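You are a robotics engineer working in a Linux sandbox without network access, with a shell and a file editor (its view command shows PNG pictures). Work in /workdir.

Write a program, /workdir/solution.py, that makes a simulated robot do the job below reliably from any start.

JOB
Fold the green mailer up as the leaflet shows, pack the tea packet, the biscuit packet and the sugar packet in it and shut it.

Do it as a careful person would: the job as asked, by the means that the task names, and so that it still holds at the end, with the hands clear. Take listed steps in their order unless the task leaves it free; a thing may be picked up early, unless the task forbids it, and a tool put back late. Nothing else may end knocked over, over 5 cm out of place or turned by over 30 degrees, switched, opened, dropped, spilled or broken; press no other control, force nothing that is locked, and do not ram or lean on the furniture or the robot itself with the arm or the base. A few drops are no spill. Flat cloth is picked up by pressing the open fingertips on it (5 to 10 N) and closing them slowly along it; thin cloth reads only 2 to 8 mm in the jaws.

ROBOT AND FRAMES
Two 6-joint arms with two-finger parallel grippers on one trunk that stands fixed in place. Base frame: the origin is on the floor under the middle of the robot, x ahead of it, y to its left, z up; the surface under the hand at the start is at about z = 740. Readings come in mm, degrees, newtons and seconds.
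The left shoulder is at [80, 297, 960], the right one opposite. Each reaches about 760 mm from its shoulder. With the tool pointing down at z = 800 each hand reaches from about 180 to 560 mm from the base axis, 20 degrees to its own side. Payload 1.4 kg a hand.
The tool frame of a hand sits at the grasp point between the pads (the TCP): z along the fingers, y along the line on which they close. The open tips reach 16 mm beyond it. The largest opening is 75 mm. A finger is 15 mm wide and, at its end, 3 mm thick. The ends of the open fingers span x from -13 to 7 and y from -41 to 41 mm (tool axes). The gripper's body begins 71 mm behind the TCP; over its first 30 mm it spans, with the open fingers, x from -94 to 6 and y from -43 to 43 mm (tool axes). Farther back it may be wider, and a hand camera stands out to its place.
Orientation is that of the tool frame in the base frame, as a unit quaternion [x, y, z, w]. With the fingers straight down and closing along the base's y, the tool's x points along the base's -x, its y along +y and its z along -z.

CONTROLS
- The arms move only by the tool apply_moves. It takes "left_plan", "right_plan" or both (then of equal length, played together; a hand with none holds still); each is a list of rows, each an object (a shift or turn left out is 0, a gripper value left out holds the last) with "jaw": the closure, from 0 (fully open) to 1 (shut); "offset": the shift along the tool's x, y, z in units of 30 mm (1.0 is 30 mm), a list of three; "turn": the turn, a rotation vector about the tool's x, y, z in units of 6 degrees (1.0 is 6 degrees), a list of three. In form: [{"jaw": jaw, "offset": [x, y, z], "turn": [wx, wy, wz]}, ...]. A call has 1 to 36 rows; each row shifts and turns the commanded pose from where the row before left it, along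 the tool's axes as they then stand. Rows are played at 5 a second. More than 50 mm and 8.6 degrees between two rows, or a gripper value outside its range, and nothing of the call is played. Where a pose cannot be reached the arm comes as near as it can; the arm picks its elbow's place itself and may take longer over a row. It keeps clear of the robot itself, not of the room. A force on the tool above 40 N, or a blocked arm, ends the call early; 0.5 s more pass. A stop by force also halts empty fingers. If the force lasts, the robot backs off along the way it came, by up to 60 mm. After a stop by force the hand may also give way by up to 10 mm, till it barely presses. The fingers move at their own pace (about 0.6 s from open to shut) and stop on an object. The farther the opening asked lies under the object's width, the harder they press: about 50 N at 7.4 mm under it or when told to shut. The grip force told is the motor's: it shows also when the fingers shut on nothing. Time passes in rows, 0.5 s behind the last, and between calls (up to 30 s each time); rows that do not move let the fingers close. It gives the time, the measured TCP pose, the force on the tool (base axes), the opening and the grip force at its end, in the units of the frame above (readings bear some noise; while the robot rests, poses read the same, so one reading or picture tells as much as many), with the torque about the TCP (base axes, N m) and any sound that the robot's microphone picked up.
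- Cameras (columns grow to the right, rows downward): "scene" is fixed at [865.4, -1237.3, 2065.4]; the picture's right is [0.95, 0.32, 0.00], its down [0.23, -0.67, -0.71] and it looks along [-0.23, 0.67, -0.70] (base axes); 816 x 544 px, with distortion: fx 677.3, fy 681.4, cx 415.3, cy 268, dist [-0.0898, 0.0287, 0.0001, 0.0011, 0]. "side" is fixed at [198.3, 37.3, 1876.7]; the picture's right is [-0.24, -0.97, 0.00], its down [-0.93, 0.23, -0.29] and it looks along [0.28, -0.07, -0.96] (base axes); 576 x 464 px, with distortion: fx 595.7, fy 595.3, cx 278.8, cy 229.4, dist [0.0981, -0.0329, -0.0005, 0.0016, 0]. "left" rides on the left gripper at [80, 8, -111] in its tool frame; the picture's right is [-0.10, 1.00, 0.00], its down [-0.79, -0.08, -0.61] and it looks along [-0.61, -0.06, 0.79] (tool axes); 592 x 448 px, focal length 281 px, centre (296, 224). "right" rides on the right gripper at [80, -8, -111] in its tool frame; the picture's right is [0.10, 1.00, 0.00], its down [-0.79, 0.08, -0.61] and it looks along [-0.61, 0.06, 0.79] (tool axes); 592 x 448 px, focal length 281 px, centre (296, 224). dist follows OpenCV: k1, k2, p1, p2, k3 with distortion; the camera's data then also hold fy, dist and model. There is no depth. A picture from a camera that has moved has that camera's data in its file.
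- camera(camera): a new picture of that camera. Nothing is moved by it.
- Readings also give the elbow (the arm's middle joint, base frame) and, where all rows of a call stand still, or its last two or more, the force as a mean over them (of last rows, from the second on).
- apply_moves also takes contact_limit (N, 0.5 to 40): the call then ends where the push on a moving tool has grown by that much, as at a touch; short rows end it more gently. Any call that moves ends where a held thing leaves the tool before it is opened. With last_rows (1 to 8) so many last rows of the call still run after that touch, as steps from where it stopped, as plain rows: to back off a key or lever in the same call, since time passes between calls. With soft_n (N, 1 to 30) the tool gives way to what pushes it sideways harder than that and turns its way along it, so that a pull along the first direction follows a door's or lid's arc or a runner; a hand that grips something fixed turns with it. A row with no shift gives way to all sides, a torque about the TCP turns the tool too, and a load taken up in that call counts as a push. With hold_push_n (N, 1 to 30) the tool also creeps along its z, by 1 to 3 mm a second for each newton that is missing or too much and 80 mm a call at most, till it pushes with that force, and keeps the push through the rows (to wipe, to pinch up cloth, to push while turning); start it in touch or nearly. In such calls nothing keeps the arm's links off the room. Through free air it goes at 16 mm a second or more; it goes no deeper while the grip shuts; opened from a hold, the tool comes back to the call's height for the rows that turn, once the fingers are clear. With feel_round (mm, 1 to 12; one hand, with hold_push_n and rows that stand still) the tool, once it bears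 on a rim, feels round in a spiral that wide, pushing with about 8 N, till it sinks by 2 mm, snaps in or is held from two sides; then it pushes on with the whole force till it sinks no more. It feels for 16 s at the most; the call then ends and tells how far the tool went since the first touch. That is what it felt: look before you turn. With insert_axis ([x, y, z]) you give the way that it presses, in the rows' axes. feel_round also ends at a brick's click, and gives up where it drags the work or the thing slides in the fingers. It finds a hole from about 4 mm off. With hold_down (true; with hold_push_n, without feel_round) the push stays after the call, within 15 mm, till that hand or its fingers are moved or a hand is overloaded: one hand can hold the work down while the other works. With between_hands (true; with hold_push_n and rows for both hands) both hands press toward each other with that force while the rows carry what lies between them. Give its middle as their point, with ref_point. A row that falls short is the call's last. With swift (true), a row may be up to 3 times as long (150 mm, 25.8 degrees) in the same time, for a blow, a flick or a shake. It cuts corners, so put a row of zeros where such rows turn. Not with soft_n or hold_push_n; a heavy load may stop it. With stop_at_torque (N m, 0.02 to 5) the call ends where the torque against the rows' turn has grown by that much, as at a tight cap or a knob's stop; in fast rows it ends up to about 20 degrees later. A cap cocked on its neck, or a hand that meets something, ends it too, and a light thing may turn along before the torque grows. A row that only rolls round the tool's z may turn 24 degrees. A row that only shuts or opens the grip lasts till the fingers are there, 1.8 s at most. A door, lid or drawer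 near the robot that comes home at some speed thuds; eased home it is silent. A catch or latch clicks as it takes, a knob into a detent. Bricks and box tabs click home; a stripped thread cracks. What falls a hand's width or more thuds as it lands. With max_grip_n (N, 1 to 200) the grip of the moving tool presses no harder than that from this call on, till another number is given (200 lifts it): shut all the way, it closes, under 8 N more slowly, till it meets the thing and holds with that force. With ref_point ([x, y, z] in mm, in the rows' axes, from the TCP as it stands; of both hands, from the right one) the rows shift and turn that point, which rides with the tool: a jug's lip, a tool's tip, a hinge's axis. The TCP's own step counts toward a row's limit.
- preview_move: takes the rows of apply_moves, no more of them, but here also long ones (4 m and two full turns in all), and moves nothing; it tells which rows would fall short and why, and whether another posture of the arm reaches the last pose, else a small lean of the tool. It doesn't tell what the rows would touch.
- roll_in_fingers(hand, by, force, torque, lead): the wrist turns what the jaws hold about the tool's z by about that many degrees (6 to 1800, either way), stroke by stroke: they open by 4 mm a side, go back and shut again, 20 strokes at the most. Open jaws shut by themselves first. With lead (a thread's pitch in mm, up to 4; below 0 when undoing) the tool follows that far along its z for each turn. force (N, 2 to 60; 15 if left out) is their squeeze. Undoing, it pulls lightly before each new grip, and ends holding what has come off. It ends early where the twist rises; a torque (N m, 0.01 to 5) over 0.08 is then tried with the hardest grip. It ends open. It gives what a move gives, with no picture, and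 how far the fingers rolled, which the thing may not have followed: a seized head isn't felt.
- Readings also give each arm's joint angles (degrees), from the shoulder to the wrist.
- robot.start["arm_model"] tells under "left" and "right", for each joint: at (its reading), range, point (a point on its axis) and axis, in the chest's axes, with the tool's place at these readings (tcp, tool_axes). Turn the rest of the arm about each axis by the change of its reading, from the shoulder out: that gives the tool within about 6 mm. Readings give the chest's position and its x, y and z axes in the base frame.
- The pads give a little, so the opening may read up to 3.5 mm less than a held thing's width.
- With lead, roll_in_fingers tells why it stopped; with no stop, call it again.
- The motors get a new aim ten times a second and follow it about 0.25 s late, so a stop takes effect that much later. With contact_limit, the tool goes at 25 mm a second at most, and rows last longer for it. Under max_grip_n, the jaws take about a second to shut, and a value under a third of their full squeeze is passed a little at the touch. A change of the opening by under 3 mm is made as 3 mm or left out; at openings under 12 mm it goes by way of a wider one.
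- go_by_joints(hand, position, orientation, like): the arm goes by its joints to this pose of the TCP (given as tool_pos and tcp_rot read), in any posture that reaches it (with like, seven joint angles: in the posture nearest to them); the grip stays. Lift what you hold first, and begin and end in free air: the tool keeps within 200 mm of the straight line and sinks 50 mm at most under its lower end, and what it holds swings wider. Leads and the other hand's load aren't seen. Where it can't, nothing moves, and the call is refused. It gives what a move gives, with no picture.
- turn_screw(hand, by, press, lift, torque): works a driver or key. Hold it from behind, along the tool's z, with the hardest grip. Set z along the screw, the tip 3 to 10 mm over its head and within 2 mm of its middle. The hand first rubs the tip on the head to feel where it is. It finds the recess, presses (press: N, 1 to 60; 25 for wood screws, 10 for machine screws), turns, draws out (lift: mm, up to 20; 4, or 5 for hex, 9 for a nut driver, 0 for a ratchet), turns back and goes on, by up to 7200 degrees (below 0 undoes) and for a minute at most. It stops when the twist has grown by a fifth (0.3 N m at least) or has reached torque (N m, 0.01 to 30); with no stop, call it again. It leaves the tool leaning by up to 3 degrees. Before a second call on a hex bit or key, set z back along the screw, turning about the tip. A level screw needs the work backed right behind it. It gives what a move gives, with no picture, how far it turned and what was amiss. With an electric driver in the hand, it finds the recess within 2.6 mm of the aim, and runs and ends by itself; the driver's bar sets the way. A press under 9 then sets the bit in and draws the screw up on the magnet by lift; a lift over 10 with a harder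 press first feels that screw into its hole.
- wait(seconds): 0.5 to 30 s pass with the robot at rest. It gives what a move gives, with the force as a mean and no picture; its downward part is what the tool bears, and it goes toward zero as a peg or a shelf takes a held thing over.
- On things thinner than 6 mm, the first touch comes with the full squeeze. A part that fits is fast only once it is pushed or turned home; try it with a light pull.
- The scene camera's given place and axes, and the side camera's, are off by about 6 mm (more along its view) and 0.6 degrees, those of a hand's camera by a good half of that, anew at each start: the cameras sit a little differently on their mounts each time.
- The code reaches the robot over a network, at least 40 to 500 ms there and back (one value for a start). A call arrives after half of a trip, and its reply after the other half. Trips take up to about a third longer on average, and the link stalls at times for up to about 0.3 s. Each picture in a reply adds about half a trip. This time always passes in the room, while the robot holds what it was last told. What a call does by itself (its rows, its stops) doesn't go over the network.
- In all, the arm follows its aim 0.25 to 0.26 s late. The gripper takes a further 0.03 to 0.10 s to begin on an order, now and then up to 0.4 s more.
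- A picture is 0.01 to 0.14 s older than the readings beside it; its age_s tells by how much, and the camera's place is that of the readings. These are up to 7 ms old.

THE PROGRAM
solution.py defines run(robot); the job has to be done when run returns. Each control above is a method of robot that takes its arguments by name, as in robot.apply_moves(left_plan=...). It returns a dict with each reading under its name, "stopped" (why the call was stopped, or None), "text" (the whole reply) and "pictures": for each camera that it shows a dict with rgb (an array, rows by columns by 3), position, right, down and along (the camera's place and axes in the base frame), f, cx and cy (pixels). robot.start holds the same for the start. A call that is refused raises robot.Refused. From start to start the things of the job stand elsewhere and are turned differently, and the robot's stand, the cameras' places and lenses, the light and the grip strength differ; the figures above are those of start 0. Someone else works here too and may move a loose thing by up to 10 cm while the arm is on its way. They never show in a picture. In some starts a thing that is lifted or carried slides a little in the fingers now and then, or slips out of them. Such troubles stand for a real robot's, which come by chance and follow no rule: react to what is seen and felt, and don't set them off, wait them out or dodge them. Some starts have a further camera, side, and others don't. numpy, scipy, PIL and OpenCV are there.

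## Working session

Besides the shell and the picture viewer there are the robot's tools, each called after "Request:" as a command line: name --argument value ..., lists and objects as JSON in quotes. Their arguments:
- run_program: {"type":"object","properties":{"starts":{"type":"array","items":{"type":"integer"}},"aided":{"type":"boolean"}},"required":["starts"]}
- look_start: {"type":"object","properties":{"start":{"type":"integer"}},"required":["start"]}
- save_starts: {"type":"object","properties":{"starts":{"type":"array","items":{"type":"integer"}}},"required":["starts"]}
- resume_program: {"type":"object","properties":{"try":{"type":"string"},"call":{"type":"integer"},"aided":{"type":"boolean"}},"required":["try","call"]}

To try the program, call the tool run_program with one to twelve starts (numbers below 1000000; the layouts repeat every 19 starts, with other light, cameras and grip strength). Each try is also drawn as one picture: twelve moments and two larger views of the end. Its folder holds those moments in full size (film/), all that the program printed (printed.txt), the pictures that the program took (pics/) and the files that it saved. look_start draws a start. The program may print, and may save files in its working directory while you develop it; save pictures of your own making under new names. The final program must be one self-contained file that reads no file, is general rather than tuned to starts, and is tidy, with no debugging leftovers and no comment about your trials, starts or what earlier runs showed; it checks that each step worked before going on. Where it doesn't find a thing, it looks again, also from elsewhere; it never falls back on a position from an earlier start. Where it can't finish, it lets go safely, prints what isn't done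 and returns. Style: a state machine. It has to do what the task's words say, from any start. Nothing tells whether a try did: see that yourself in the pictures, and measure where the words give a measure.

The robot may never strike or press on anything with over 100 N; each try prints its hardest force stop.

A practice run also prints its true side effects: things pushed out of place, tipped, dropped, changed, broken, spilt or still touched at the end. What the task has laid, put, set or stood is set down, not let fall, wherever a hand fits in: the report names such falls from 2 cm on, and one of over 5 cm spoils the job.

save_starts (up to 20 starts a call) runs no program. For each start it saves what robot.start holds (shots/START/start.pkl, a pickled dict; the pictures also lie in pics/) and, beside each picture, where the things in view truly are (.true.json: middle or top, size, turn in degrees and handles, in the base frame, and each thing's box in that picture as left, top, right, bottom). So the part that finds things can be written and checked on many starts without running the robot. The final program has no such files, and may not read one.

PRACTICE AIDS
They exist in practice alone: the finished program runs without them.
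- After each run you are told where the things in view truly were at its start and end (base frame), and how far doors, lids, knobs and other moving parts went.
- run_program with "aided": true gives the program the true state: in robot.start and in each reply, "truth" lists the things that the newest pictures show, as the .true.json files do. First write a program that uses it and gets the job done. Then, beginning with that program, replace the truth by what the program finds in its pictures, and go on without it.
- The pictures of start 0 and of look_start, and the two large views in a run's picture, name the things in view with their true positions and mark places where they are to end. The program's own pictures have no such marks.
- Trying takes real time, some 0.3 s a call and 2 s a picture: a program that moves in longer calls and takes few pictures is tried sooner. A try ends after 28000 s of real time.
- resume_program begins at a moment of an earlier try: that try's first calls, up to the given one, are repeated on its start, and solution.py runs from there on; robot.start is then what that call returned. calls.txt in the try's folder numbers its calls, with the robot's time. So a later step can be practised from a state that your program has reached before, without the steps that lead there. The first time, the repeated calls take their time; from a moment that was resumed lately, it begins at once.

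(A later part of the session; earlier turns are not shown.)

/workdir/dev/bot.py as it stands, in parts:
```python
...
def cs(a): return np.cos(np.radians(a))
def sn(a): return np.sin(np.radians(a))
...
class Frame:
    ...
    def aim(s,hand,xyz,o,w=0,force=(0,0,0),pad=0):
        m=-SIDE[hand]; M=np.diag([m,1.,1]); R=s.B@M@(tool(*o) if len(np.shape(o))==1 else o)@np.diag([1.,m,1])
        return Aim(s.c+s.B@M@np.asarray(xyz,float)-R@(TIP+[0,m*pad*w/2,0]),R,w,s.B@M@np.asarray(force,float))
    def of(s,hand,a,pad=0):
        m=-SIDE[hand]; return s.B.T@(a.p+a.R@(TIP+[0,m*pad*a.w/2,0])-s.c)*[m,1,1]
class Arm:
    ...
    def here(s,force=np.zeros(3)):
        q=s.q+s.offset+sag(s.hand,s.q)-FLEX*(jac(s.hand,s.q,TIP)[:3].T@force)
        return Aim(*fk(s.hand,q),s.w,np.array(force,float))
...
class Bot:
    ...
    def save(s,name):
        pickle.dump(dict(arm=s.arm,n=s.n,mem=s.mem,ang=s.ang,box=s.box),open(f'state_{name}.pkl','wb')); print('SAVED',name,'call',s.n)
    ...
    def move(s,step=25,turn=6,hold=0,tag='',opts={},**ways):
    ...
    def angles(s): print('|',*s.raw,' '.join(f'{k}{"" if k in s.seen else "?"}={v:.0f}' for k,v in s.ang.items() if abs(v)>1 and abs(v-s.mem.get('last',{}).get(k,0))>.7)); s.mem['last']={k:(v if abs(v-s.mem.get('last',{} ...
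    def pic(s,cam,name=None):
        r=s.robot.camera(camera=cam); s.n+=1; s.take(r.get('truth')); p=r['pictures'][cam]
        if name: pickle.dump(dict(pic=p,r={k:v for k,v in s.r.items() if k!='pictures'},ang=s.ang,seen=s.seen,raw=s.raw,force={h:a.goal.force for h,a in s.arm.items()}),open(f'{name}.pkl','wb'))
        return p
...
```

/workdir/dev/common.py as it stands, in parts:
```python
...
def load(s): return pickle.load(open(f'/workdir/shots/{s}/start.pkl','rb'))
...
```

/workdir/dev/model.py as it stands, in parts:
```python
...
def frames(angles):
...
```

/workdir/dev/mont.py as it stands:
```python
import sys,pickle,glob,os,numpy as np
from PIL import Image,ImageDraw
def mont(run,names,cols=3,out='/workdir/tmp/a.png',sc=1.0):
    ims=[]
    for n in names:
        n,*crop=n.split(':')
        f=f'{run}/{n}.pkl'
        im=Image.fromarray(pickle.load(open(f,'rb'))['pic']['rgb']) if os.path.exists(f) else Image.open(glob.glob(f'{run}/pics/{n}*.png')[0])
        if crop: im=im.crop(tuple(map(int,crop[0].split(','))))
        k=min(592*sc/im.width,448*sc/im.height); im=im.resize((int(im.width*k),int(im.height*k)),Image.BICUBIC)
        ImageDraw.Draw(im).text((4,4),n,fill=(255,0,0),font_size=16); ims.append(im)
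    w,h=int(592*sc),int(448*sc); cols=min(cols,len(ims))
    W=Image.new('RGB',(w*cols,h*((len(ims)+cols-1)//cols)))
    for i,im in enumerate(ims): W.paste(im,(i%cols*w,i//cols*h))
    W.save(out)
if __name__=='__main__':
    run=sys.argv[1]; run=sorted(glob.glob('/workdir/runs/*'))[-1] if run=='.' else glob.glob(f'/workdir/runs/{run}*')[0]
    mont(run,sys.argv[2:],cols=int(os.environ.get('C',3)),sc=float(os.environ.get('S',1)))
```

View /workdir/start0/pics/000_scene.png

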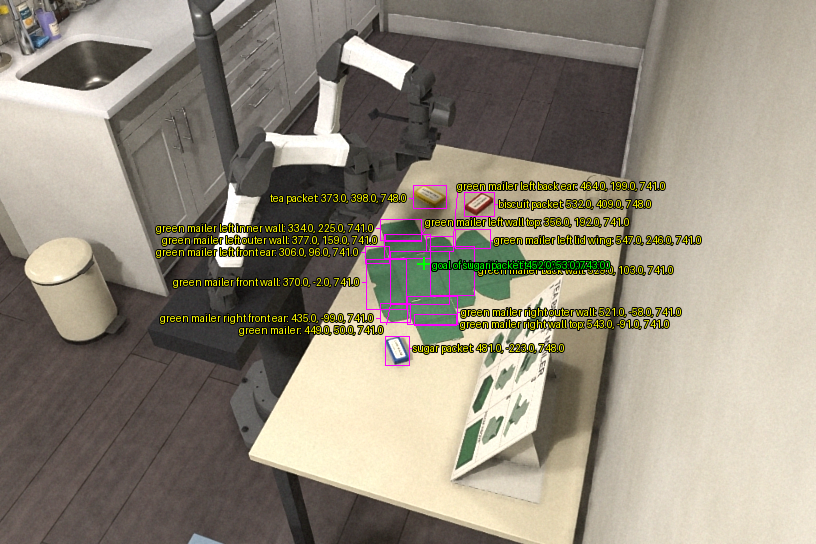

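```bash
cd /workdir; cat runs/014_start12/solution.py; cat dev/lib.py | head -120; python3 -c "
import json
d=json.load(open('shots/12/pics/000_side.true.json'))
for t in d['things']: print(t)
"
```

```text
import sys; sys.path.insert(0,'/workdir/dev')
from lib import *
def run(robot):
    b=Bot(robot,('005','b')); T=(np.array([408,50,740.]),rz(-90)); F=(-3,-37.5,16); RR=rx(12)@DOWN; N=9
    x0,y0,z0=tip(b,'right',T,F); b.des['right']=P(T,x0,y0,z0,RR,F); b.des['left']=pose(b.r,'left')
    b.move(left=[b.des['left']],force={'left':(0,0,-16)},tag='hold')
    b.move(left=[b.des['left']],right=[P(T,x0,y0,z0-1,RR,F)],force={'left':(0,-4,-16),'right':(0,N,0)},tag='push'); b.angles()
    for a in (5,10,15,22,30,40,50,60):
        b.move(right=[P(T,x0-75*(1-cs(a)),y0,z0+75*sn(a),RR,F)],force={'right':(0,N*cs(a)+1.5*sn(a),1.5*cs(a)-N*sn(a))},tag=f'a{a}',step=4); b.angles()
        if a in (30,): b.save(f'a{a}')
    b.pic('right','r1'); b.save('b')
    b.move(right=[P(T,x0-30,y0,z0+110,RR,F)]); b.angles(); b.wait(3); b.angles(); b.pic('right','r2'); b.save('c')
import numpy as np, time, pickle, re
from kin import *
np.set_printoptions(precision=1,suppress=True,linewidth=200)
DOWN=np.diag([-1.,1,-1])
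KP=np.array([80,80,80,20,17,10.])
def rv(Ra,Rb): return Rot.from_matrix(Ra.T@Rb).as_rotvec()
def ang(Ra,Rb): return np.degrees(np.linalg.norm(rv(Ra,Rb)))
def blend(a,b,u): return (a[0]+(b[0]-a[0])*u, a[1]@rotv(rv(a[1],b[1])*u))
def at(P,R,tp=(-3,0,16)): return (np.asarray(P,float)-R@np.asarray(tp,float),R)
class Bot:
    def __init__(s,robot,state=None):
        s.robot=robot; s.r=robot.start; s.truth=robot.start.get('truth'); s.n=0; s.log=[]; s.T0=time.time(); s.quiet=False
        s.cmd={h:pose(s.r,h) for h in SIDE}; s.des=dict(s.cmd); s.dir={h:np.zeros(6) for h in SIDE}
        s.fr={h:np.array([[0.35,1.6,0.9,0.95,0.95,0.65],[0.35,1.15,0.8,0.95,0.95,0.65]]) for h in SIDE}
        s.mem={}
        if state:
            import glob
            s.__dict__.update(pickle.load(open(glob.glob(f'/workdir/runs/{state[0]}*/state_{state[1]}.pkl')[0],'rb')))
    def save(s,name):
        pickle.dump(dict(cmd=s.cmd,des=s.des,dir=s.dir,fr=s.fr,n=s.n,mem=s.mem,r={k:v for k,v in s.r.items() if k!='pictures'}),open(f'state_{name}.pkl','wb')); print('SAVED',name,'call',s.n)
        pickle.dump(s.log,open('log.pkl','wb'))
    def interp(s,h,way,step,turn):
        out=[];a=s.des[h]
        for b in way:
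            n=max(1,int(np.ceil(max(np.linalg.norm(b[0]-a[0])/step,ang(a[1],b[1])/turn))))
            out+=[blend(a,b,k/n) for k in range(1,n+1)]; a=b
        return out
    def aims(s,h,path,force,tag):
        sol=[ik(h,*x) for x in path]; m=min(x[1] for x in sol)
        if m<0: print('IK!',h,round(m),tag,min(sol,key=lambda x:x[1])[0])
        qp=q6(s.r,h); d=s.dir[h].copy(); out=[]
        for k,(q,_) in enumerate(sol):
            mv=np.abs(q-qp)>0.08; d=np.where(mv,np.sign(q-qp),d); 
            off=d*np.where(d<0,s.fr[h][0],s.fr[h][1])
            if force is not None: off=off+np.degrees(jac(h,q,(-3,0,16))[:3].T@np.asarray(force,float)/KP)
            if k==0: out.append(fk(h,np.clip(np.where(mv,qp,q)+off,LO+.5,HI-.5)))
            qp=np.where(mv,q,qp)
            out.append(fk(h,np.clip(q+off,LO+.5,HI-.5)))
        s.dir[h]=d
        return out
    def move(s,left=None,right=None,jaw={},force={},step=25,turn=6,hold=0,tag='',learn=False,**kw):
        paths={h:s.interp(h,w,step,turn) for h,w in (('left',left),('right',right)) if w is not None}
        q0={h:q6(s.r,h) for h in paths}
        aims={h:s.aims(h,paths[h],force.get(h),tag) for h in paths}
        for h in paths: s.des[h]=paths[h][-1]
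        for h in jaw: aims.setdefault(h,[s.cmd[h]])
        n=max(len(v) for v in aims.values())+hold
        for h in aims: aims[h]+=[aims[h][-1]]*(n-len(aims[h]))
        seq={h:[] for h in aims}; prev=dict(s.cmd)
        for k in range(n):
            m=max(1,max(int(np.ceil(max(np.linalg.norm(aims[h][k][0]-prev[h][0])/49,ang(aims[h][k][1],prev[h][1])/8.4))) for h in aims))
            for h in aims: seq[h]+=[blend(prev[h],aims[h][k],(i+1)/m) for i in range(m)]; prev[h]=aims[h][k]
        n=len(next(iter(seq.values())))
        for i in range(0,n,36):
            args={};prev=dict(s.cmd)
            for h in seq:
                rows=[];p,R=s.cmd[h]
                for p2,R2 in seq[h][i:i+36]:
                    row={'offset':(R.T@(p2-p)/30).tolist(),'turn':(np.degrees(rv(R,R2))/6).tolist()}
                    if h in jaw: row['jaw']=jaw[h]
                    rows.append(row);p,R=p2,R2
                args[h+'_plan']=rows; s.cmd[h]=(p,R)
            s.r=s.robot.apply_moves(**args,**kw); s.n+=1; s.truth=s.r.get('truth',s.truth)
            if s.r['stopped']:
                m=re.search(r'row (\d+)',s.r['stopped']); k=int(m.group(1))-1 if m else 0
                for h in seq:
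                    sq=[prev[h]]+seq[h][i:i+36]; a,b=sq[k],sq[k+1]; d=b[0]-a[0]; pm=pose(s.r,h)[0]
                    u=(pm-a[0])@d/(d@d) if d@d>1e-6 else 0
                    s.cmd[h]=(a[0]+u*d,blend(a,b,np.clip(u,0,1))[1]); s.des[h]=pose(s.r,h)
                break
        for h in paths:
            if learn and not s.r['stopped']:
                q=q6(s.r,h); lag=(ik(h,*s.cmd[h])[0]-q)*s.dir[h]
                for j in range(6):
                    if (q[j]-q0[h][j])*s.dir[h][j]>0.5: i=int(s.dir[h][j]>0); s.fr[h][i,j]+=0.5*(lag[j]-s.fr[h][i,j])
        for h in aims: s.show(h,tag,q0.get(h))
        return s.r
    def show(s,h,tag,q0=None):
        p,R=pose(s.r,h); qc=ik(h,*s.cmd[h])[0]; q=q6(s.r,h)
        s.log.append((s.n,h,tag,qc,q,s.r[h+'_force'],s.r[h+'_torque'],q0,s.dir[h].copy()))
        extra=[l for l in s.r['text'].split('\n') if not re.match(r'(t:|left_|right_|chest|left joints|right joints)',l)]
        tp=np.array([-3,0,16.]); e=p+R@tp-s.des[h][0]-s.des[h][1]@tp
        if not s.quiet or extra: print(f"{s.n} {tag} {h[0]} e{e} dq{q-qc} F{np.array(s.r[h+'_force'])} w{s.r[h+'_grip_width']}",' | '.join(extra)[:110])
    def pic(s,cam,name=None):
        r=s.robot.camera(camera=cam); s.n+=1; s.truth=r.get('truth',s.truth); p=r['pictures'][cam]
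        if name: pickle.dump(dict(pic=p,r={k:v for k,v in s.r.items() if k!='pictures'},truth=s.truth),open(f'{name}.pkl','wb'))
        return p
    def wait(s,t=0.5):
        s.r=s.robot.wait(seconds=t); s.n+=1; s.truth=s.r.get('truth',s.truth)
    def angles(s,allp=False):
        b=[t for t in s.truth if t['name']=='green mailer']
        A={''.join(w[0] for w in t['name'].split()[2:]):t['now'] for t in s.truth if 'now' in t}
        print('    ANG',(b[0]['centre'],b[0]['yaw'],b[0]['tilt']) if b else '',' '.join(f'{k}={v:.1f}' for k,v in sorted(A.items()) if v or allp))
        return A
    def box(s):
        t=[t for t in s.truth if t['name']=='green mailer'][0]
        return np.array([t['centre'][0],t['centre'][1],740.]),rz(t['yaw'])
from model import *
TIP=(1,0,16)
def frame(b,h,guess,name=None):
    c,B,n,e,x=fit_flat(b.pic(h,name),*guess,reach=(30,24,16,8,4,3,2,2),prior=(15,15,15,.05,.05,.05))
    print('   fit',h,n,round(e,2),x[:3],np.degrees(x[3:])); return c,B
def P(fr,x,y,z,R,tp=TIP):
    c,B=fr; return at(c+B@[x,y,z],B@rz(90)@R,tp)
def cs(a): return np.cos(np.radians(a))
def sn(a): return np.sin(np.radians(a))
def tip(b,h,fr,tp=TIP):
    p,R=pose(b.r,h); return fr[1].T@(p+R@np.array(tp,float)-fr[0])
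{'name': 'green mailer', 'centre': [408.0, 50.0, 741.0], 'size': [186.0, 118.0, 3.0], 'yaw': -90.0, 'tilt': 0, 'foot_top_z': [740.0, 743.0], 'box': [248, 189, 325, 253]}
{'name': 'tea packet', 'centre': [303.0, 476.0, 748.0], 'size': [92.0, 54.0, 17.0], 'yaw': 45.0, 'tilt': 0, 'foot_top_z': [740.0, 757.0], 'box': [124, 299, 168, 335]}
{'name': 'green mailer inside', 'top': [412.0, 50.0, 743.0], 'size': [142.0, 91.0], 'yaw': -90.0}
{'name': 'biscuit packet', 'centre': [433.0, 354.0, 748.0], 'size': [88.0, 48.0, 16.0], 'yaw': -27.0, 'tilt': 0, 'foot_top_z': [740.0, 756.0]}
{'name': 'sugar packet', 'centre': [297.0, -202.0, 748.0], 'size': [72.0, 38.0, 16.0], 'yaw': -116.0, 'tilt': 0, 'foot_top_z': [740.0, 756.0], 'box': [379, 213, 408, 230]}
{'name': 'green mailer right front ear', 'centre': [314.0, -67.0, 741.0], 'handles': [[318.0, -87.0, 741.0]], 'moves': 'turns', 'axis': [-1.0, 0.0, 0.0], 'pivot': [312.0, -40.0, 741.0], 'now': -0.0, 'shut_open': [90.0, 0.0], 'box': [334, 222, 357, 251]}
{'name': 'green mailer front wall', 'centre': [313.0, 49.0, 741.0], 'moves': 'turns', 'axis': [0.0, 1.0, 0.0], 'pivot': [349.0, 50.0, 741.0], 'now': -0.0, 'shut_open': [90.0, 0.0], 'box': [265, 229, 340, 278]}
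{'name': 'green mailer right outer wall', 'centre': [408.0, -80.0, 741.0], 'moves': 'turns', 'axis': [-1.0, 0.0, 0.0], 'pivot': [408.0, -44.0, 741.0], 'now': -0.0, 'shut_open': [90.0, 0.0], 'box': [312, 187, 337, 225]}
{'name': 'green mailer left inner wall', 'centre': [407.0, 259.0, 741.0], 'handles': [[407.0, 287.0, 741.0]], 'moves': 'turns', 'axis': [1.0, 0.0, 0.0], 'pivot': [407.0, 223.0, 741.0], 'now': 0.0, 'shut_open': [90.0, 0.0], 'box': [202, 225, 235, 272]}
{'name': 'green mailer right wall top', 'centre': [408.0, -120.0, 741.0], 'moves': 'turns', 'axis': [-1.0, 0.0, 0.0], 'pivot': [408.0, -117.0, 741.0], 'now': 0.0, 'shut_open': [90.0, 0.0]}
{'name': 'green mailer left wall top', 'centre': [407.0, 220.0, 741.0], 'moves': 'turns', 'axis': [1.0, 0.0, 0.0], 'pivot': [407.0, 216.0, 741.0], 'now': 0.0, 'shut_open': [90.0, 0.0], 'box': [220, 225, 238, 263]}
{'name': 'green mailer left front ear', 'centre': [313.0, 166.0, 741.0], 'handles': [[317.0, 186.0, 741.0]], 'moves': 'turns', 'axis': [1.0, 0.0, 0.0], 'pivot': [311.0, 139.0, 741.0], 'now': -0.0, 'shut_open': [90.0, 0.0], 'box': [246, 254, 276, 280]}
{'name': 'green mailer right inner wall', 'centre': [408.0, -159.0, 741.0], 'handles': [[408.0, -188.0, 741.0]], 'moves': 'turns', 'axis': [-1.0, 0.0, 0.0], 'pivot': [408.0, -123.0, 741.0], 'now': 0.0, 'shut_open': [90.0, 0.0], 'box': [372, 193, 381, 206]}
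{'name': 'green mailer left outer wall', 'centre': [407.0, 180.0, 741.0], 'moves': 'turns', 'axis': [1.0, 0.0, 0.0], 'pivot': [407.0, 143.0, 741.0], 'now': -0.0, 'shut_open': [90.0, 0.0], 'box': [221, 213, 264, 264]}
{'name': 'green mailer right back ear', 'centre': [502.0, -66.0, 741.0], 'handles': [[498.0, -87.0, 741.0]], 'moves': 'turns', 'axis': [-1.0, 0.0, 0.0], 'pivot': [504.0, -40.0, 741.0], 'now': 0.0, 'shut_open': [90.0, 0.0]}
{'name': 'green mailer back wall', 'centre': [503.0, 50.0, 741.0], 'moves': 'turns', 'axis': [0.0, -1.0, 0.0], 'pivot': [467.0, 50.0, 741.0], 'now': -0.0, 'shut_open': [90.0, 0.0], 'box': [239, 166, 311, 213]}
```

```bash
cd /workdir; cat > dev/steps.py <<'EOF'
from bot import *
from model import frames
L,R='left','right'
OTHER={L:R,R:L}
def up(p,dz): return np.array(p,float)+[0,0,dz]
def on(panel,xyz,**angles):
    Rm,t=frames(angles)[panel]; return Rm@np.array(xyz,float)+t,Rm
def go(b,h,way,**kw): return b.move(**{h:way},**kw)
def tip(b,h,pad=0): a=b.arm[h]; return b.box.of(h,a.here(a.goal.force),pad)
def rise(b,h,z=130,w=None):
    a=b.arm[h]; g=a.goal._replace(force=np.zeros(3)); dz=max(0,z-b.box.of(h,g)[2])
    go(b,h,[g,g._replace(p=g.p+[0,0,dz],w=g.w if w is None else w)],step=40)
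def press(b,h,xyz,o,force,w=0,pad=0,above=40):
    A=lambda p,f=0:b.box.aim(h,p,o,w,(0,0,-f),pad)
    go(b,h,A(up(xyz,above)),step=40,turn=8)
    go(b,h,[A(up(xyz,6)),A(up(xyz,-2))],step=12)
    go(b,h,A(xyz,force),tag='press')
def pry(b,h,edge,radius,angle,push=8,o=(15,0,-90),w=22):
    A=lambda p,f=(0,0,0):b.box.aim(h,p,o,w,f,-1); x,y=edge
    go(b,h,A((x+10,y,40)),step=40,turn=8)
    go(b,h,[A((x+10,y,6)),A((x+10,y,-3))],step=12)
    go(b,h,A((x+10,y,0),(0,0,-2)),tag='land'); z=tip(b,h,-1)[2]
    go(b,h,[A((x,y,z),(-1,0,-2)),A((x,y,z),(-push,0,-1))],step=5,tag='push'); x=tip(b,h,-1)[0]; print(tip(b,h,-1))
    go(b,h,[A((x-radius*(1-cs(a)),y,z+radius*sn(a)),(-push*cs(a)-1.5*sn(a),0,1.5*cs(a)+push*sn(a)*-1)) for a in np.arange(0,angle+1,5)],step=4,tag='pry')
EOF
cat > solution.py <<'EOF'
import sys; sys.path.insert(0,'/workdir/dev')
from steps import *
def run(robot):
    b=Bot(robot)
    b.move(left=b.box.aim(L,(60,-60,160),(30,0,-90)),right=b.box.aim(R,(154,-95,160),(15,0,-90),22),step=40,turn=8,tag='ready')
    press(b,L,(40,-95,3),(30,0,-90),16); b.save('a')
    pry(b,R,(144,-95),54,45); b.pic(R,'r1')
    go(b,R,b.box.aim(R,(150,-95,80),(15,0,-90),22),tag='off')
    rise(b,L,40); press(b,L,(10,25,3),(30,0,-90),20); b.save('b')
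    A=lambda p,o,f=(0,0,0):b.box.aim(R,p,o,0,f)
    o=(60,-10,-90)
    go(b,R,[A((170,-108,40),o),A((160,-108,3),o)],tag='low')
    for x,y in ((130,-110),(110,-112),(95,-113),(80,-114),(72,-114)):
        go(b,R,A((x,y,1),o,(-3 if x<100 else 0,0,0)),step=8,tag='in')
    b.pic(R,'r2'); b.pic('scene','s2'); b.save('c')
EOF
```

```text
(no output)
```

Request:
run_program --starts '[12]' --aided true

```text
start 12: the program ran to its end; ended at 35 s after 23 calls; force stops 0; side effects: tp box is still touched; tp sugar is still touched; picture: runs/018_start12/film.png
truly, at the start (base frame, mm): green mailer middle [408.0, 50.0, 741.0], turned -90.0 degrees; tea packet middle [303.0, 476.0, 748.0], turned 45.0 degrees; green mailer inside top [412.0, 50.0, 743.0], turned -90.0 degrees; biscuit packet middle [433.0, 354.0, 748.0], turned -27.0 degrees; sugar packet middle [297.0, -202.0, 748.0], turned -116.0 degrees; green mailer right front ear middle [314.0, -67.0, 741.0], turned to -0.0 degrees (shut 90.0, open 0.0); green mailer front wall middle [313.0, 49.0, 741.0], turned to -0.0 degrees (shut 90.0, open 0.0); green mailer right outer wall middle [408.0, -80.0, 741.0], turned to -0.0 degrees (shut 90.0, open 0.0); green mailer left inner wall middle [407.0, 259.0, 741.0], turned to 0.0 degrees (shut 90.0, open 0.0); green mailer right wall top middle [408.0, -120.0, 741.0], turned to 0.0 degrees (shut 90.0, open 0.0); green mailer left wall top middle [407.0, 220.0, 741.0], turned to 0.0 degrees (shut 90.0, open 0.0); green mailer left front ear middle [313.0, 166.0, 741.0], turned to -0.0 degrees (shut 90.0, open 0.0); green mailer right inner wall middle [408.0, -159.0, 741.0], turned to 0.0 degrees (shut 90.0, open 0.0); green mailer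 left outer wall middle [407.0, 180.0, 741.0], turned to -0.0 degrees (shut 90.0, open 0.0); green mailer right back ear middle [502.0, -66.0, 741.0], turned to 0.0 degrees (shut 90.0, open 0.0); green mailer back wall middle [503.0, 50.0, 741.0], turned to -0.0 degrees (shut 90.0, open 0.0)
truly, at the end (base frame, mm): green mailer middle [409.0, 46.0, 741.0], turned -89.0 degrees; tea packet middle [303.0, 476.0, 748.0], turned 45.0 degrees; green mailer inside top [413.0, 46.0, 743.0], turned -89.0 degrees; biscuit packet middle [433.0, 354.0, 748.0], turned -27.0 degrees; sugar packet middle [300.0, -141.0, 749.0], turned -114.0 degrees; green mailer right front ear middle [316.0, -72.0, 742.0], turned to 0.0 degrees (shut 90.0, open 0.0); green mailer back wall middle [504.0, 47.0, 741.0], turned to 0.0 degrees (shut 90.0, open 0.0); green mailer front wall middle [314.0, 44.0, 741.0], turned to -0.0 degrees (shut 90.0, open 0.0); green mailer left outer wall middle [407.0, 176.0, 741.0], turned to 0.0 degrees (shut 90.0, open 0.0); green mailer left back ear middle [501.0, 164.0, 741.0], turned to 0.0 degrees (shut 90.0, open 0.0); green mailer right outer wall middle [411.0, -84.0, 742.0], turned to 0.0 degrees (shut 90.0, open 0.0); green mailer right wall top middle [411.0, -124.0, 742.0], turned to -0.0 degrees (shut 90.0, open 0.0); green mailer left wall top middle [406.0, 216.0, 742.0], turned to -0.0 degrees (shut 90.0, open 0.0); green mailer left front ear middle [313.0, 161.0, 742.0], turned to 0.0 degrees (shut 90.0, open 0.0); green mailer right back ear middle [505.0, -69.0, 742.0], turned to 0.0 degrees (shut 90.0, open 0.0); green mailer lid middle [598.0, 49.0, 741.0], turned to -0.0 degrees (shut 90.0, open 0.0)
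truly, parts that move: green mailer right front ear turns from 90 (shut) to 0 (open) degrees: -0 at the start, -0 to -0 on the way, 0 at the end; green mailer front wall turns from 90 (shut) to 0 (open) degrees: -0 at the start, -0 to -0 on the way, -0 at the end; green mailer right outer wall turns from 90 (shut) to 0 (open) degrees: -0 at the start, -0 to -0 on the way, 0 at the end; green mailer left inner wall turns from 90 (shut) to 0 (open) degrees: 0 at the start, 0 to 0 on the way, -0 at the end; green mailer right wall top turns from 90 (shut) to 0 (open) degrees: 0 at the start, 0 to 0 on the way, -0 at the end; green mailer left wall top turns from 90 (shut) to 0 (open) degrees: 0 at the start, 0 to 0 on the way, -0 at the end; green mailer left front ear turns from 90 (shut) to 0 (open) degrees: -0 at the start, -0 to -0 on the way, 0 at the end; green mailer right inner wall turns from 90 (shut) to 0 (open) degrees: 0 at the start, 0 to 0 on the way, -0 at the end
1 ready l at[ 63.4 -65.1 157.3] e[ 3.4 -5.1 -2.7] F[0.5 0.7 1.4] w0 1 ready r at[156.6 -93.6 162.1] e[2.6 1.4 2.1] F[-1.6  3.4  0. ] w22 | [408.0, 50.0, 741.0] -90.0 0 
4 press l at[ 43.  -99.3   5. ] e[ 2.  -3.3  2. ] F[ 2.6  2.3 12.8] w0 | [409.0, 46.0, 741.0] -89.0 0 
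SAVED a call 4
7 land r at[146.5 -98.5   2.3] e[ 3.1 -3.5 -0.5] F[-0.  -0.1 -0.4] w22 | [409.0, 46.0, 742.0] -89.0 0 
8 push r at[132.  -95.8   2.4] e[-1.3 -0.8 -0.1] F[ 8.3 -2.4  2. ] w22 | [409.0, 46.0, 742.0] -89.0 0 
[142.9 -95.8  -0.5]
9 pry r at[ 99.8 -94.8  40.7] e[-16.6   0.2   0. ] F[ 0.5  0.7 -2.9] w22 | [409.0, 46.0, 742.0] -89.0 0 
11 off r at[143.2 -93.8  83.5] e[-6.8  1.2  3.5] F[-1.3  2.1 -0.2] w22 | [409.0, 46.0, 742.0] -89.0 0 
15 press l at[10.8 24.4  4.8] e[ 0.8 -0.6  1.8] F[-1.1  3.  15.5] w0 | [409.0, 46.0, 741.0] -89.0 0 
SAVED b call 15
16 low r at[ 162.4 -110.1    5.1] e[ 2.4 -2.1  2.1] F[ 1.9 -1.6  8.6] w0 | [409.0, 46.0, 741.0] -89.0 0 
17 in r at[ 130.8 -111.8    8.4] e[ 0.8 -1.8  7.4] F[3.9 0.8 9. ] w0 | [409.0, 46.0, 741.0] -89.0 0 
18 in r at[ 109.8 -113.     8.5] e[-0.2 -1.   7.5] F[3.  0.6 7.5] w0 | [409.0, 46.0, 741.0] -89.0 0 
19 in r at[  92.  -110.5    9.3] e[-3.   2.5  8.3] F[ 4.5 -1.1  7.5] w0 | [409.0, 46.0, 741.0] -89.0 0 
20 in r at[  75.4 -112.6    9.2] e[-4.6  1.4  8.2] F[ 3.9 -0.6  8.4] w0 | [409.0, 46.0, 741.0] -89.0 0 
21 in r at[  68.4 -113.6    9.1] e[-3.6  0.4  8.1] F[3.5 1.3 7.4] w0 | [409.0, 46.0, 741.0] -89.0 0 
SAVED c call 23
```

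```bash
cd /workdir; python3 dev/mont.py . r1 r2 s2:250,80,650,400
```

```text
(no output)
```

View /workdir/tmp/a.png

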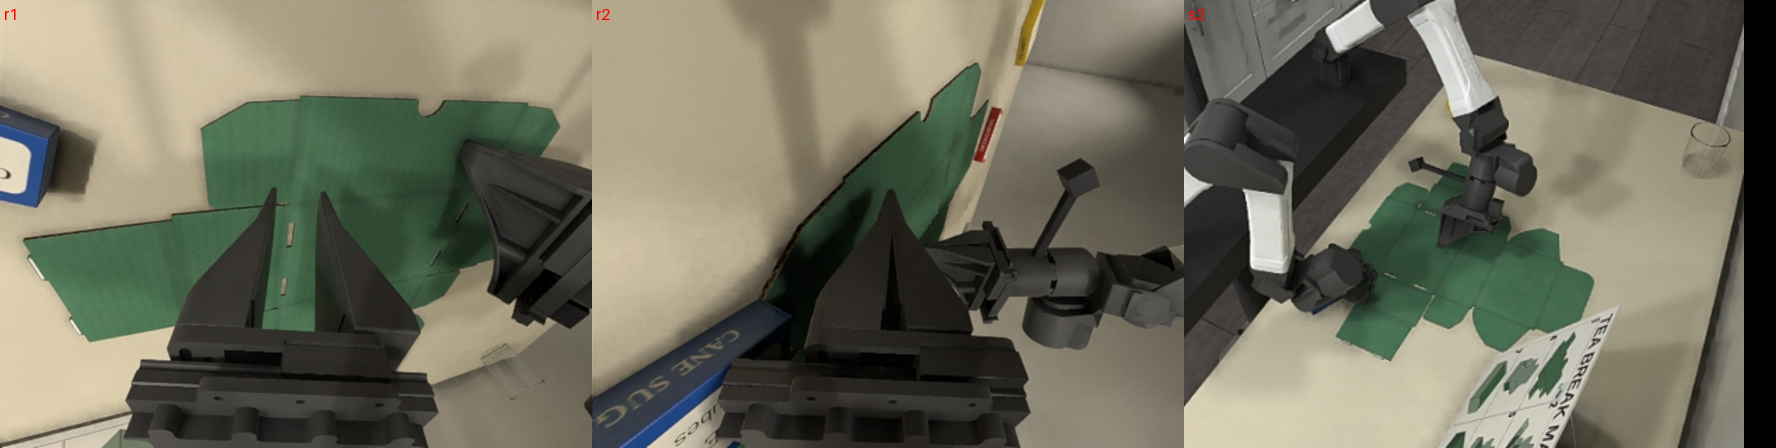

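```bash
cd /workdir; cat runs/014_start12/printed.txt | cut -c1-200 | head -30; cat > solution.py <<'EOF'
import sys; sys.path.insert(0,'/workdir/dev')
from steps import *
def pry2(b,h,edge,radius,angle,push=8,o=(15,0,-90),w=22,lift=1.5):
    A=lambda p,f=(0,0,0):b.box.aim(h,p,o,w,f,-1); x,y=edge; print('PRY',push,o,w,lift)
    go(b,h,A((x+10,y,30)),step=40,turn=8)
    go(b,h,[A((x+10,y,6)),A((x+10,y,-3))],step=12)
    go(b,h,A((x+10,y,0),(0,0,-2))); z=tip(b,h,-1)[2]
    go(b,h,[A((x,y,z),(-1,0,-2)),A((x,y,z),(-push,0,-1))],step=5); x=tip(b,h,-1)[0]; print(tip(b,h,-1))
    for a in (2,5,8,12,16,22,30,45):
        go(b,h,A((x-radius*(1-cs(a)),y,z+radius*sn(a)),(-push*cs(a)-lift*sn(a),0,lift*cs(a)-push*sn(a))),step=4)
        print(a,tip(b,h,-1),b.box.B.T@b.arm[h].F,b.ang['fearR'],b.ang['front'],b.raw)
        if a>8 and b.ang['fearR']<2: break
    go(b,h,A((x+5,y,60)))
    return b.ang['fearR']>3
def run(robot):
    b=Bot(robot,('018','a'))
    pry2(b,R,(144,-92),54,45) or pry2(b,R,(144,-92),54,45,o=(12,0,-90),w=50,push=9) or pry2(b,R,(144,-92),54,45,o=(5,0,-90),w=60,push=11)
EOF
```

```text
22 hold l e[-0.3  1.5 -0.9] dq[ 0.1 -5.1 -3.1  1.6 -5.2  0.5] F[ 1.6  1.4 18.4] w0.0 
23 push l e[-0.7 -1.4  0.3] dq[-1.3 -2.6 -0.8  0.6 -3.2 -0.2] F[ 0.2  3.9 11.1] w0.0 
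23 push r e[1.  1.1 1.4] dq[-1.2  2.1 -0.7  3.5  7.6 -0.7] F[ 2.4 -4.7  0.1] w75.1 
    ANG ([408.0, 50.0, 741.0], -90.0, 0) 
24 a5 r e[0.8 0.9 0.9] dq[-1.3  2.1  1.1  1.4  7.7 -0.9] F[ 0.7 -4.7 -2.7] w75.1 
    ANG ([408.0, 50.0, 741.0], -90.0, 0) riw=0.7 row=1.7 rwt=0.9
25 a10 r e[ 0.5  0.6 -0.6] dq[-1.4  2.   1.3  1.   7.4 -0.9] F[ 0.3 -4.9 -2.2] w75.1 
    ANG ([408.0, 50.0, 741.0], -90.0, 0) riw=2.5 row=1.7 rwt=2.7
26 a15 r e[ 0.6  0.4 -1.6] dq[-2.1  1.8  1.5  0.7  7.1 -2.2] F[ 0.2 -6.4 -1.4] w75.1 
    ANG ([408.0, 50.0, 741.0], -90.0, 0) riw=4.5 row=1.9 rwt=4.7
27 a22 r e[ 0.4 -0.6 -1.9] dq[-2.2  1.5  1.6  0.6  6.8 -2.1] F[ 1.5 -6.5 -1.6] w75.1 
    ANG ([408.0, 50.0, 741.0], -90.0, 0) riw=7.7 row=2.0 rwt=7.8
28 a30 r e[ 0.3 -2.4 -4.9] dq[-2.3  1.8  1.   0.8  6.4 -2.4] F[ 0.5 -6.4 -0.8] w75.1 
    ANG ([408.0, 50.0, 741.0], -90.0, 0) riw=11.4 row=1.1 rwt=11.4
SAVED a30 call 28
29 a40 r e[-0.3 -3.5 -5.7] dq[-2.2  1.3  1.1  0.7  5.8 -2.4] F[ 2.  -7.1 -0.2] w75.1 
    ANG ([408.0, 50.0, 741.0], -90.0, 0) riw=18.9 rwt=15.2
30 a50 r e[-0.5 -5.8 -6. ] dq[-2.2  0.7  1.2  0.5  5.2 -2.2] F[ 0.9 -6.7  1.6] w75.1 
    ANG ([408.0, 50.0, 741.0], -90.0, 0) riw=27.9 rwt=15.7
31 a60 r e[-0.8 -5.9 -4.6] dq[-1.8  0.4  0.5  1.1  4.5 -2. ] F[ 2.4 -5.3  3. ] w75.1 
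    ANG ([408.0, 50.0, 741.0], -90.0, 0) riw=39.3 rwt=15.6
SAVED b call 32
33  r e[3.9 3.5 3.8] dq[ 0.6  1.2  0.6 -1.5  1.1  0.8] F[ 0.   0.5 -0.4] w75.1 
    ANG ([408.0, 50.0, 741.0], -90.0, 0) riw=14.2 rwt=1.3
    ANG ([408.0, 50.0, 741.0], -90.0, 0) riw=14.2 rwt=1.3
SAVED c call 35
```

Request:
resume_program --try "018_start12" --call 4 --aided true

```text
start 12: the program ran to its end; ended at 34 s after 22 calls; force stops 0; side effects: tp box front is still touched; picture: runs/019_start12/film.png
truly, at the start (base frame, mm): green mailer middle [408.0, 50.0, 741.0], turned -90.0 degrees; tea packet middle [303.0, 476.0, 748.0], turned 45.0 degrees; green mailer inside top [412.0, 50.0, 743.0], turned -90.0 degrees; biscuit packet middle [433.0, 354.0, 748.0], turned -27.0 degrees; sugar packet middle [297.0, -202.0, 748.0], turned -116.0 degrees; green mailer right front ear middle [314.0, -67.0, 741.0], turned to -0.0 degrees (shut 90.0, open 0.0); green mailer front wall middle [313.0, 49.0, 741.0], turned to -0.0 degrees (shut 90.0, open 0.0); green mailer right outer wall middle [408.0, -80.0, 741.0], turned to -0.0 degrees (shut 90.0, open 0.0); green mailer left inner wall middle [407.0, 259.0, 741.0], turned to 0.0 degrees (shut 90.0, open 0.0); green mailer right wall top middle [408.0, -120.0, 741.0], turned to 0.0 degrees (shut 90.0, open 0.0); green mailer left wall top middle [407.0, 220.0, 741.0], turned to 0.0 degrees (shut 90.0, open 0.0); green mailer left front ear middle [313.0, 166.0, 741.0], turned to -0.0 degrees (shut 90.0, open 0.0); green mailer right inner wall middle [408.0, -159.0, 741.0], turned to 0.0 degrees (shut 90.0, open 0.0); green mailer left outer wall middle [407.0, 180.0, 741.0], turned to -0.0 degrees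 (shut 90.0, open 0.0); green mailer right back ear middle [502.0, -66.0, 741.0], turned to 0.0 degrees (shut 90.0, open 0.0); green mailer back wall middle [503.0, 50.0, 741.0], turned to -0.0 degrees (shut 90.0, open 0.0)
truly, at the end (base frame, mm): green mailer middle [409.0, 46.0, 742.0], turned -89.0 degrees; tea packet middle [303.0, 476.0, 748.0], turned 45.0 degrees; green mailer inside top [413.0, 47.0, 743.0], turned -89.0 degrees; biscuit packet middle [433.0, 354.0, 748.0], turned -27.0 degrees; sugar packet middle [297.0, -202.0, 748.0], turned -116.0 degrees; green mailer front wall middle [314.0, 45.0, 741.0], turned to 0.0 degrees (shut 90.0, open 0.0); green mailer left front ear middle [313.0, 162.0, 741.0], turned to 0.0 degrees (shut 90.0, open 0.0); green mailer right front ear middle [316.0, -71.0, 744.0], turned to 5.3 degrees (shut 90.0, open 0.0); green mailer right outer wall middle [410.0, -84.0, 742.0], turned to -0.0 degrees (shut 90.0, open 0.0); green mailer left outer wall middle [407.0, 176.0, 742.0], turned to 0.0 degrees (shut 90.0, open 0.0); green mailer right wall top middle [411.0, -123.0, 742.0], turned to -0.0 degrees (shut 90.0, open 0.0); green mailer right inner wall middle [411.0, -163.0, 742.0], turned to -0.0 degrees (shut 90.0, open 0.0); green mailer left wall top middle [407.0, 216.0, 742.0], turned to -0.0 degrees (shut 90.0, open 0.0); green mailer left inner wall middle [406.0, 256.0, 742.0], turned to -0.0 degrees (shut 90.0, open 0.0); green mailer right back ear middle [504.0, -69.0, 742.0], turned to -0.0 degrees (shut 90.0, open 0.0); green mailer back wall middle [504.0, 48.0, 742.0], turned to -0.0 degrees (shut 90.0, open 0.0)
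truly, parts that move: green mailer right front ear turns from 90 (shut) to 0 (open) degrees: -0 at the start, -0 to 22.7 on the way, 5.3 at the end; green mailer front wall turns from 90 (shut) to 0 (open) degrees: -0 at the start, -0 to -0 on the way, 0 at the end; green mailer right outer wall turns from 90 (shut) to 0 (open) degrees: -0 at the start, -0 to -0 on the way, -0 at the end; green mailer left inner wall turns from 90 (shut) to 0 (open) degrees: 0 at the start, 0 to 0 on the way, -0 at the end; green mailer right wall top turns from 90 (shut) to 0 (open) degrees: 0 at the start, 0 to 0 on the way, -0 at the end; green mailer left wall top turns from 90 (shut) to 0 (open) degrees: 0 at the start, 0 to 0 on the way, -0 at the end; green mailer left front ear turns from 90 (shut) to 0 (open) degrees: -0 at the start, -0 to -0 on the way, 0 at the end; green mailer right inner wall turns from 90 (shut) to 0 (open) degrees: 0 at the start, 0 to 0 on the way, -0 at the end
PRY 8 (15, 0, -90) 22 1.5
[142.6 -93.1  -0.4]
2 [142.4 -91.7   4.8] [ 6.3  0.1 -1.2] 4.3 0.0 ([409.0, 46.0, 742.0], -89.0, 0)
5 [142.6 -92.1   5.4] [ 5.3  2.7 -0.7] 5.2 0.0 ([409.0, 46.0, 742.0], -89.0, 0)
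8 [129.9 -95.1  13.2] [ 0.5  1.4 -1.7] 0.2 0.0 ([409.0, 46.0, 742.0], -89.0, 0)
12 [117.7 -86.9  22.9] [ 0.1  0.6 -2.5] 0.2 0.0 ([409.0, 46.0, 742.0], -89.0, 0)
PRY 9 (12, 0, -90) 50 1.5
[142.4 -95.   -0.4]
2 [142.4 -93.4   7. ] [ 6.2 -0.8 -1.9] 6.4 0.0 ([409.0, 46.0, 742.0], -89.0, 0)
5 [142.4 -94.1   8.5] [ 5.   2.9 -2.7] 8.4 0.0 ([409.0, 46.0, 742.0], -89.0, 0)
8 [142.2 -93.7   9. ] [ 3.5  1.4 -1.6] 9.0 0.0 ([409.0, 46.0, 742.0], -89.0, 0)
12 [140.9 -94.   13.1] [ 3.9  2.1 -0.9] 13.1 0.0 ([409.0, 46.0, 742.0], -89.0, 0)
16 [141.1 -93.4  15.1] [ 3.8  0.  -2.2] 15.0 0.0 ([409.0, 46.0, 742.0], -89.0, 0)
22 [138.1 -93.9  22.1] [ 6.6  0.8 -0.8] 22.7 0.0 ([409.0, 46.0, 742.0], -89.0, 0)
30 [111.3 -91.5  33.1] [ 0.8  0.5 -2.5] 5.3 0.0 ([409.0, 46.0, 742.0], -89.0, 0)
45 [105.8 -90.8  37.5] [ 0.   0.4 -3. ] 5.3 0.0 ([409.0, 46.0, 742.0], -89.0, 0)
```

```bash
cd /workdir; cat > solution.py <<'EOF'
import sys; sys.path.insert(0,'/workdir/dev')
from steps import *
def both(b,edge,radius,name,push=16,o=(10,0,-90),w=50,lift=1.5,angles=(2,5,8,12,16,22,30,45,60)):
    x,y=edge; H=(L,R); print('BOTH',name,push,o,w,lift)
    A=lambda h,p,f=(0,0,0):b.box.aim(h,p,o,w,f,-1)
    b.move(**{h:A(h,(x+10,y,30)) for h in H},step=40,turn=8)
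    b.move(**{h:[A(h,(x+10,y,6)),A(h,(x+10,y,-3))] for h in H},step=12)
    b.move(**{h:A(h,(x+10,y,0),(0,0,-2)) for h in H}); z={h:tip(b,h,-1)[2] for h in H}
    b.move(**{h:[A(h,(x,y,z[h]),(-1,0,-2)),A(h,(x,y,z[h]),(-7,0,-1))] for h in H},step=5); X={h:tip(b,h,-1)[0] for h in H}; print([tip(b,h,-1) for h in H])
    box=b.box; A=lambda h,p,f=(0,0,0):box.aim(h,p,o,w,f,-1)
    for a in angles:
        n=min(push,7+2*a)
        b.move(**{h:A(h,(X[h]-radius*(1-cs(a)),y,z[h]+radius*sn(a)),(-n*cs(a)-lift*sn(a),0,lift*cs(a)-n*sn(a))) for h in H},step=4)
        print(a,*[f'{box.of(h,b.arm[h].here(b.arm[h].goal.force),-1)} {box.B.T@b.arm[h].F}' for h in H],end=' '); b.angles()
    b.move(**{h:[b.arm[h].goal._replace(force=np.zeros(3)),A(h,(x+5,y,radius+20))] for h in H},tag='off')
def run(robot):
    b=Bot(robot,('018','a'))
    rise(b,L,40)
    both(b,(144,-92),54,'fear')
    b.pic('scene','s1')
    both(b,(146,200),64,'wing')
    both(b,(245,0),75,'inner')
    b.pic('scene','s2')
EOF
```

```text
(no output)
```

Request:
resume_program --try "018_start12" --call 4 --aided true

```text
start 12: the program ran to its end; ended at 78 s after 45 calls; force stops 0; side effects: none; picture: runs/020_start12/film.png
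truly, at the start (base frame, mm): green mailer middle [408.0, 50.0, 741.0], turned -90.0 degrees; tea packet middle [303.0, 476.0, 748.0], turned 45.0 degrees; green mailer inside top [412.0, 50.0, 743.0], turned -90.0 degrees; biscuit packet middle [433.0, 354.0, 748.0], turned -27.0 degrees; sugar packet middle [297.0, -202.0, 748.0], turned -116.0 degrees; green mailer right front ear middle [314.0, -67.0, 741.0], turned to -0.0 degrees (shut 90.0, open 0.0); green mailer front wall middle [313.0, 49.0, 741.0], turned to -0.0 degrees (shut 90.0, open 0.0); green mailer right outer wall middle [408.0, -80.0, 741.0], turned to -0.0 degrees (shut 90.0, open 0.0); green mailer left inner wall middle [407.0, 259.0, 741.0], turned to 0.0 degrees (shut 90.0, open 0.0); green mailer right wall top middle [408.0, -120.0, 741.0], turned to 0.0 degrees (shut 90.0, open 0.0); green mailer left wall top middle [407.0, 220.0, 741.0], turned to 0.0 degrees (shut 90.0, open 0.0); green mailer left front ear middle [313.0, 166.0, 741.0], turned to -0.0 degrees (shut 90.0, open 0.0); green mailer right inner wall middle [408.0, -159.0, 741.0], turned to 0.0 degrees (shut 90.0, open 0.0); green mailer left outer wall middle [407.0, 180.0, 741.0], turned to -0.0 degrees (shut 90.0, open 0.0); green mailer right back ear middle [502.0, -66.0, 741.0], turned to 0.0 degrees (shut 90.0, open 0.0); green mailer back wall middle [503.0, 50.0, 741.0], turned to -0.0 degrees (shut 90.0, open 0.0)
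truly, at the end (base frame, mm): green mailer middle [405.0, 69.0, 742.0], turned -87.0 degrees; tea packet middle [303.0, 476.0, 748.0], turned 45.0 degrees; green mailer inside top [409.0, 69.0, 743.0], turned -87.0 degrees; biscuit packet middle [433.0, 354.0, 748.0], turned -27.0 degrees; sugar packet middle [297.0, -202.0, 748.0], turned -116.0 degrees; green mailer left inner wall middle [395.0, 277.0, 749.0], turned to 13.1 degrees (shut 90.0, open 0.0); green mailer right inner wall middle [415.0, -139.0, 747.0], turned to 10.0 degrees (shut 90.0, open 0.0); green mailer left wall top middle [397.0, 239.0, 742.0], turned to -1.1 degrees (shut 90.0, open 0.0); green mailer right wall top middle [413.0, -100.0, 742.0], turned to -1.2 degrees (shut 90.0, open 0.0); green mailer right outer wall middle [412.0, -61.0, 742.0], turned to 0.1 degrees (shut 90.0, open 0.0); green mailer left outer wall middle [399.0, 199.0, 742.0], turned to 0.1 degrees (shut 90.0, open 0.0); green mailer left front ear middle [306.0, 181.0, 742.0], turned to 0.4 degrees (shut 90.0, open 0.0); green mailer right front ear middle [317.0, -51.0, 742.0], turned to 0.4 degrees (shut 90.0, open 0.0); green mailer right back ear middle [505.0, -42.0, 742.0], turned to 0.2 degrees (shut 90.0, open 0.0); green mailer left back ear middle [494.0, 190.0, 742.0], turned to 0.3 degrees (shut 90.0, open 0.0); green mailer right lid wing middle [600.0, -31.0, 742.0], turned to 0.1 degrees (shut 90.0, open 0.0)
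truly, parts that move: green mailer right front ear turns from 90 (shut) to 0 (open) degrees: -0 at the start, -0 to 0.4 on the way, 0.4 at the end; green mailer front wall turns from 90 (shut) to 0 (open) degrees: -0 at the start, -0 to -0 on the way, -0 at the end; green mailer right outer wall turns from 90 (shut) to 0 (open) degrees: -0 at the start, -0 to 2.2 on the way, 0.1 at the end; green mailer left inner wall turns from 90 (shut) to 0 (open) degrees: 0 at the start, 0 to 35.6 on the way, 13.1 at the end; green mailer right wall top turns from 90 (shut) to 0 (open) degrees: 0 at the start, -1.2 to 13.7 on the way, -1.2 at the end; green mailer left wall top turns from 90 (shut) to 0 (open) degrees: 0 at the start, -1.1 to 13.6 on the way, -1.1 at the end; green mailer left front ear turns from 90 (shut) to 0 (open) degrees: -0 at the start, -0 to 0.4 on the way, 0.4 at the end; green mailer right inner wall turns from 90 (shut) to 0 (open) degrees: 0 at the start, 0 to 30.6 on the way, 10 at the end
.7]
60 [86.6 97.1  9.1] [ 0.8  3.  -1.7] [127.6  82.3  11.7] [-0.3  0.2 -0.5] | [402.0, 65.0, 741.0] -87.0 0 
IK! left -86 [13.4 80.9 13.8 82.7 80.4 15.6]
IK! left -86 [13.4 80.9 13.8 82.7 80.4 15.6]
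IK! left -86 [13.4 80.9 13.8 82.7 80.4 15.6]
IK! left -83 [11.9 80.  13.8 83.8 80.3 14.1]
IK! left -82 [10.4 79.1 13.8 84.9 80.2 12.5]
IK! left -81 [ 8.8 78.3 13.8 86.1 80.2 11. ]
IK! right -107 [18.4 81.8 13.8 81.6 80.4 16.7]
IK! right -107 [18.4 81.8 13.8 81.6 80.4 16.7]
IK! right -107 [18.4 81.8 13.8 81.6 80.4 16.7]
IK! right -108 [18.  80.3 13.8 83.1 80.4 16.2]
IK! right -110 [17.5 78.9 13.8 84.7 80.4 15.7]
34 off l at[114.1 146.3  71.2] e[ 16.1 -72.6 -17.1] F[-0.4  2.  -1.5] w50 34 off r at[180.2 113.   72.8] e[  25.5 -101.5  -15.6] F[-0.7  0.9 -1.7] w50 | [401.0, 65.0, 742.0] -87.0 0 
BOTH inner 16 (10, 0, -90) 50 1.5
IK! left -50 [ 7.6 78.3 13.8 86.2 80.1  9.9]
IK! left -22 [ 6.2 78.4 13.8 86.3 80.1  8.6]
IK! right -74 [17.2 79.  13.8 84.6 80.3 15.2]
IK! right -42 [16.8 79.2 13.8 84.5 80.3 14.7]
[array([243.1,  -4.6,   2.5]), array([243.8,  -5.4,  -2.1])]
2 [243.2  -1.2   5.4] [-8.5  0.7 -1.4] [242.9  -4.6   4.8] [11.  -3.1  0.4] | [405.0, 69.0, 741.0] -87.0 0 outerR=2
5 [242.9  -0.5   7.1] [-12.2   1.2  -2.2] [243.2  -6.3   5. ] [12.1 -2.9  0.5] | [405.0, 69.0, 742.0] -88.0 0 outerL=2
8 [243.3  -1.6  10.1] [-13.    1.9  -1.1] [243.   -4.1   7.7] [12.8  0.8 -1.9] | [405.0, 69.0, 741.0] -87.0 0 topR=1 innerR=1
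12 [241.7  -1.3  15.7] [-11.   -0.1  -0.7] [241.9  -3.4  15. ] [10.8  0.4 -0.5] | [405.0, 69.0, 741.0] -87.0 0 innerL=5 topR=6 topL=5 innerR=6
16 [240.4  -2.2  21.5] [-13.5  -0.2  -0.1] [241.1  -4.3  17.2] [12.8  1.5 -0.5] | [405.0, 69.0, 741.0] -87.0 0 innerL=8 topR=7 topL=7 innerR=7
22 [238.1  -1.7  27.5] [-13.3   0.7   0.4] [238.6  -4.2  24. ] [13.1  1.7  0.7] | [405.0, 69.0, 741.0] -87.0 0 innerL=10 topR=9 topL=9 innerR=10
30 [234.8  -2.4  35.8] [-12.4   0.4   1.9] [234.8  -4.4  32.3] [12.7  0.3  3. ] | [405.0, 69.0, 741.0] -87.0 0 innerL=14 topR=12 topL=13 innerR=14
45 [228.   -2.5  47.3] [-10.1   0.8   3. ] [230.4  -4.5  41. ] [9.6 2.1 2.5] | [405.0, 69.0, 741.0] -87.0 0 innerL=24 topR=14 topL=14 innerR=21
60 [218.2  -2.5  57.8] [-8.8  0.6  4.9] [222.4  -4.5  50.1] [8.5 0.4 3.7] | [405.0, 69.0, 742.0] -87.0 0 innerL=36 topL=13 innerR=31
48 off l at[231.    0.5  97.9] e[ 5.5  2.5 -1.4] F[-0.4  0.3 -1.2] w50 48 off r at[224.5  -0.1 100.9] e[-0.7  1.9  1.5] F[-0.1  1.8 -1.5] w50 | [405.0, 69.0, 742.0] -87.0 0 innerL=13 topR=-1 topL=-1 innerR=10
```

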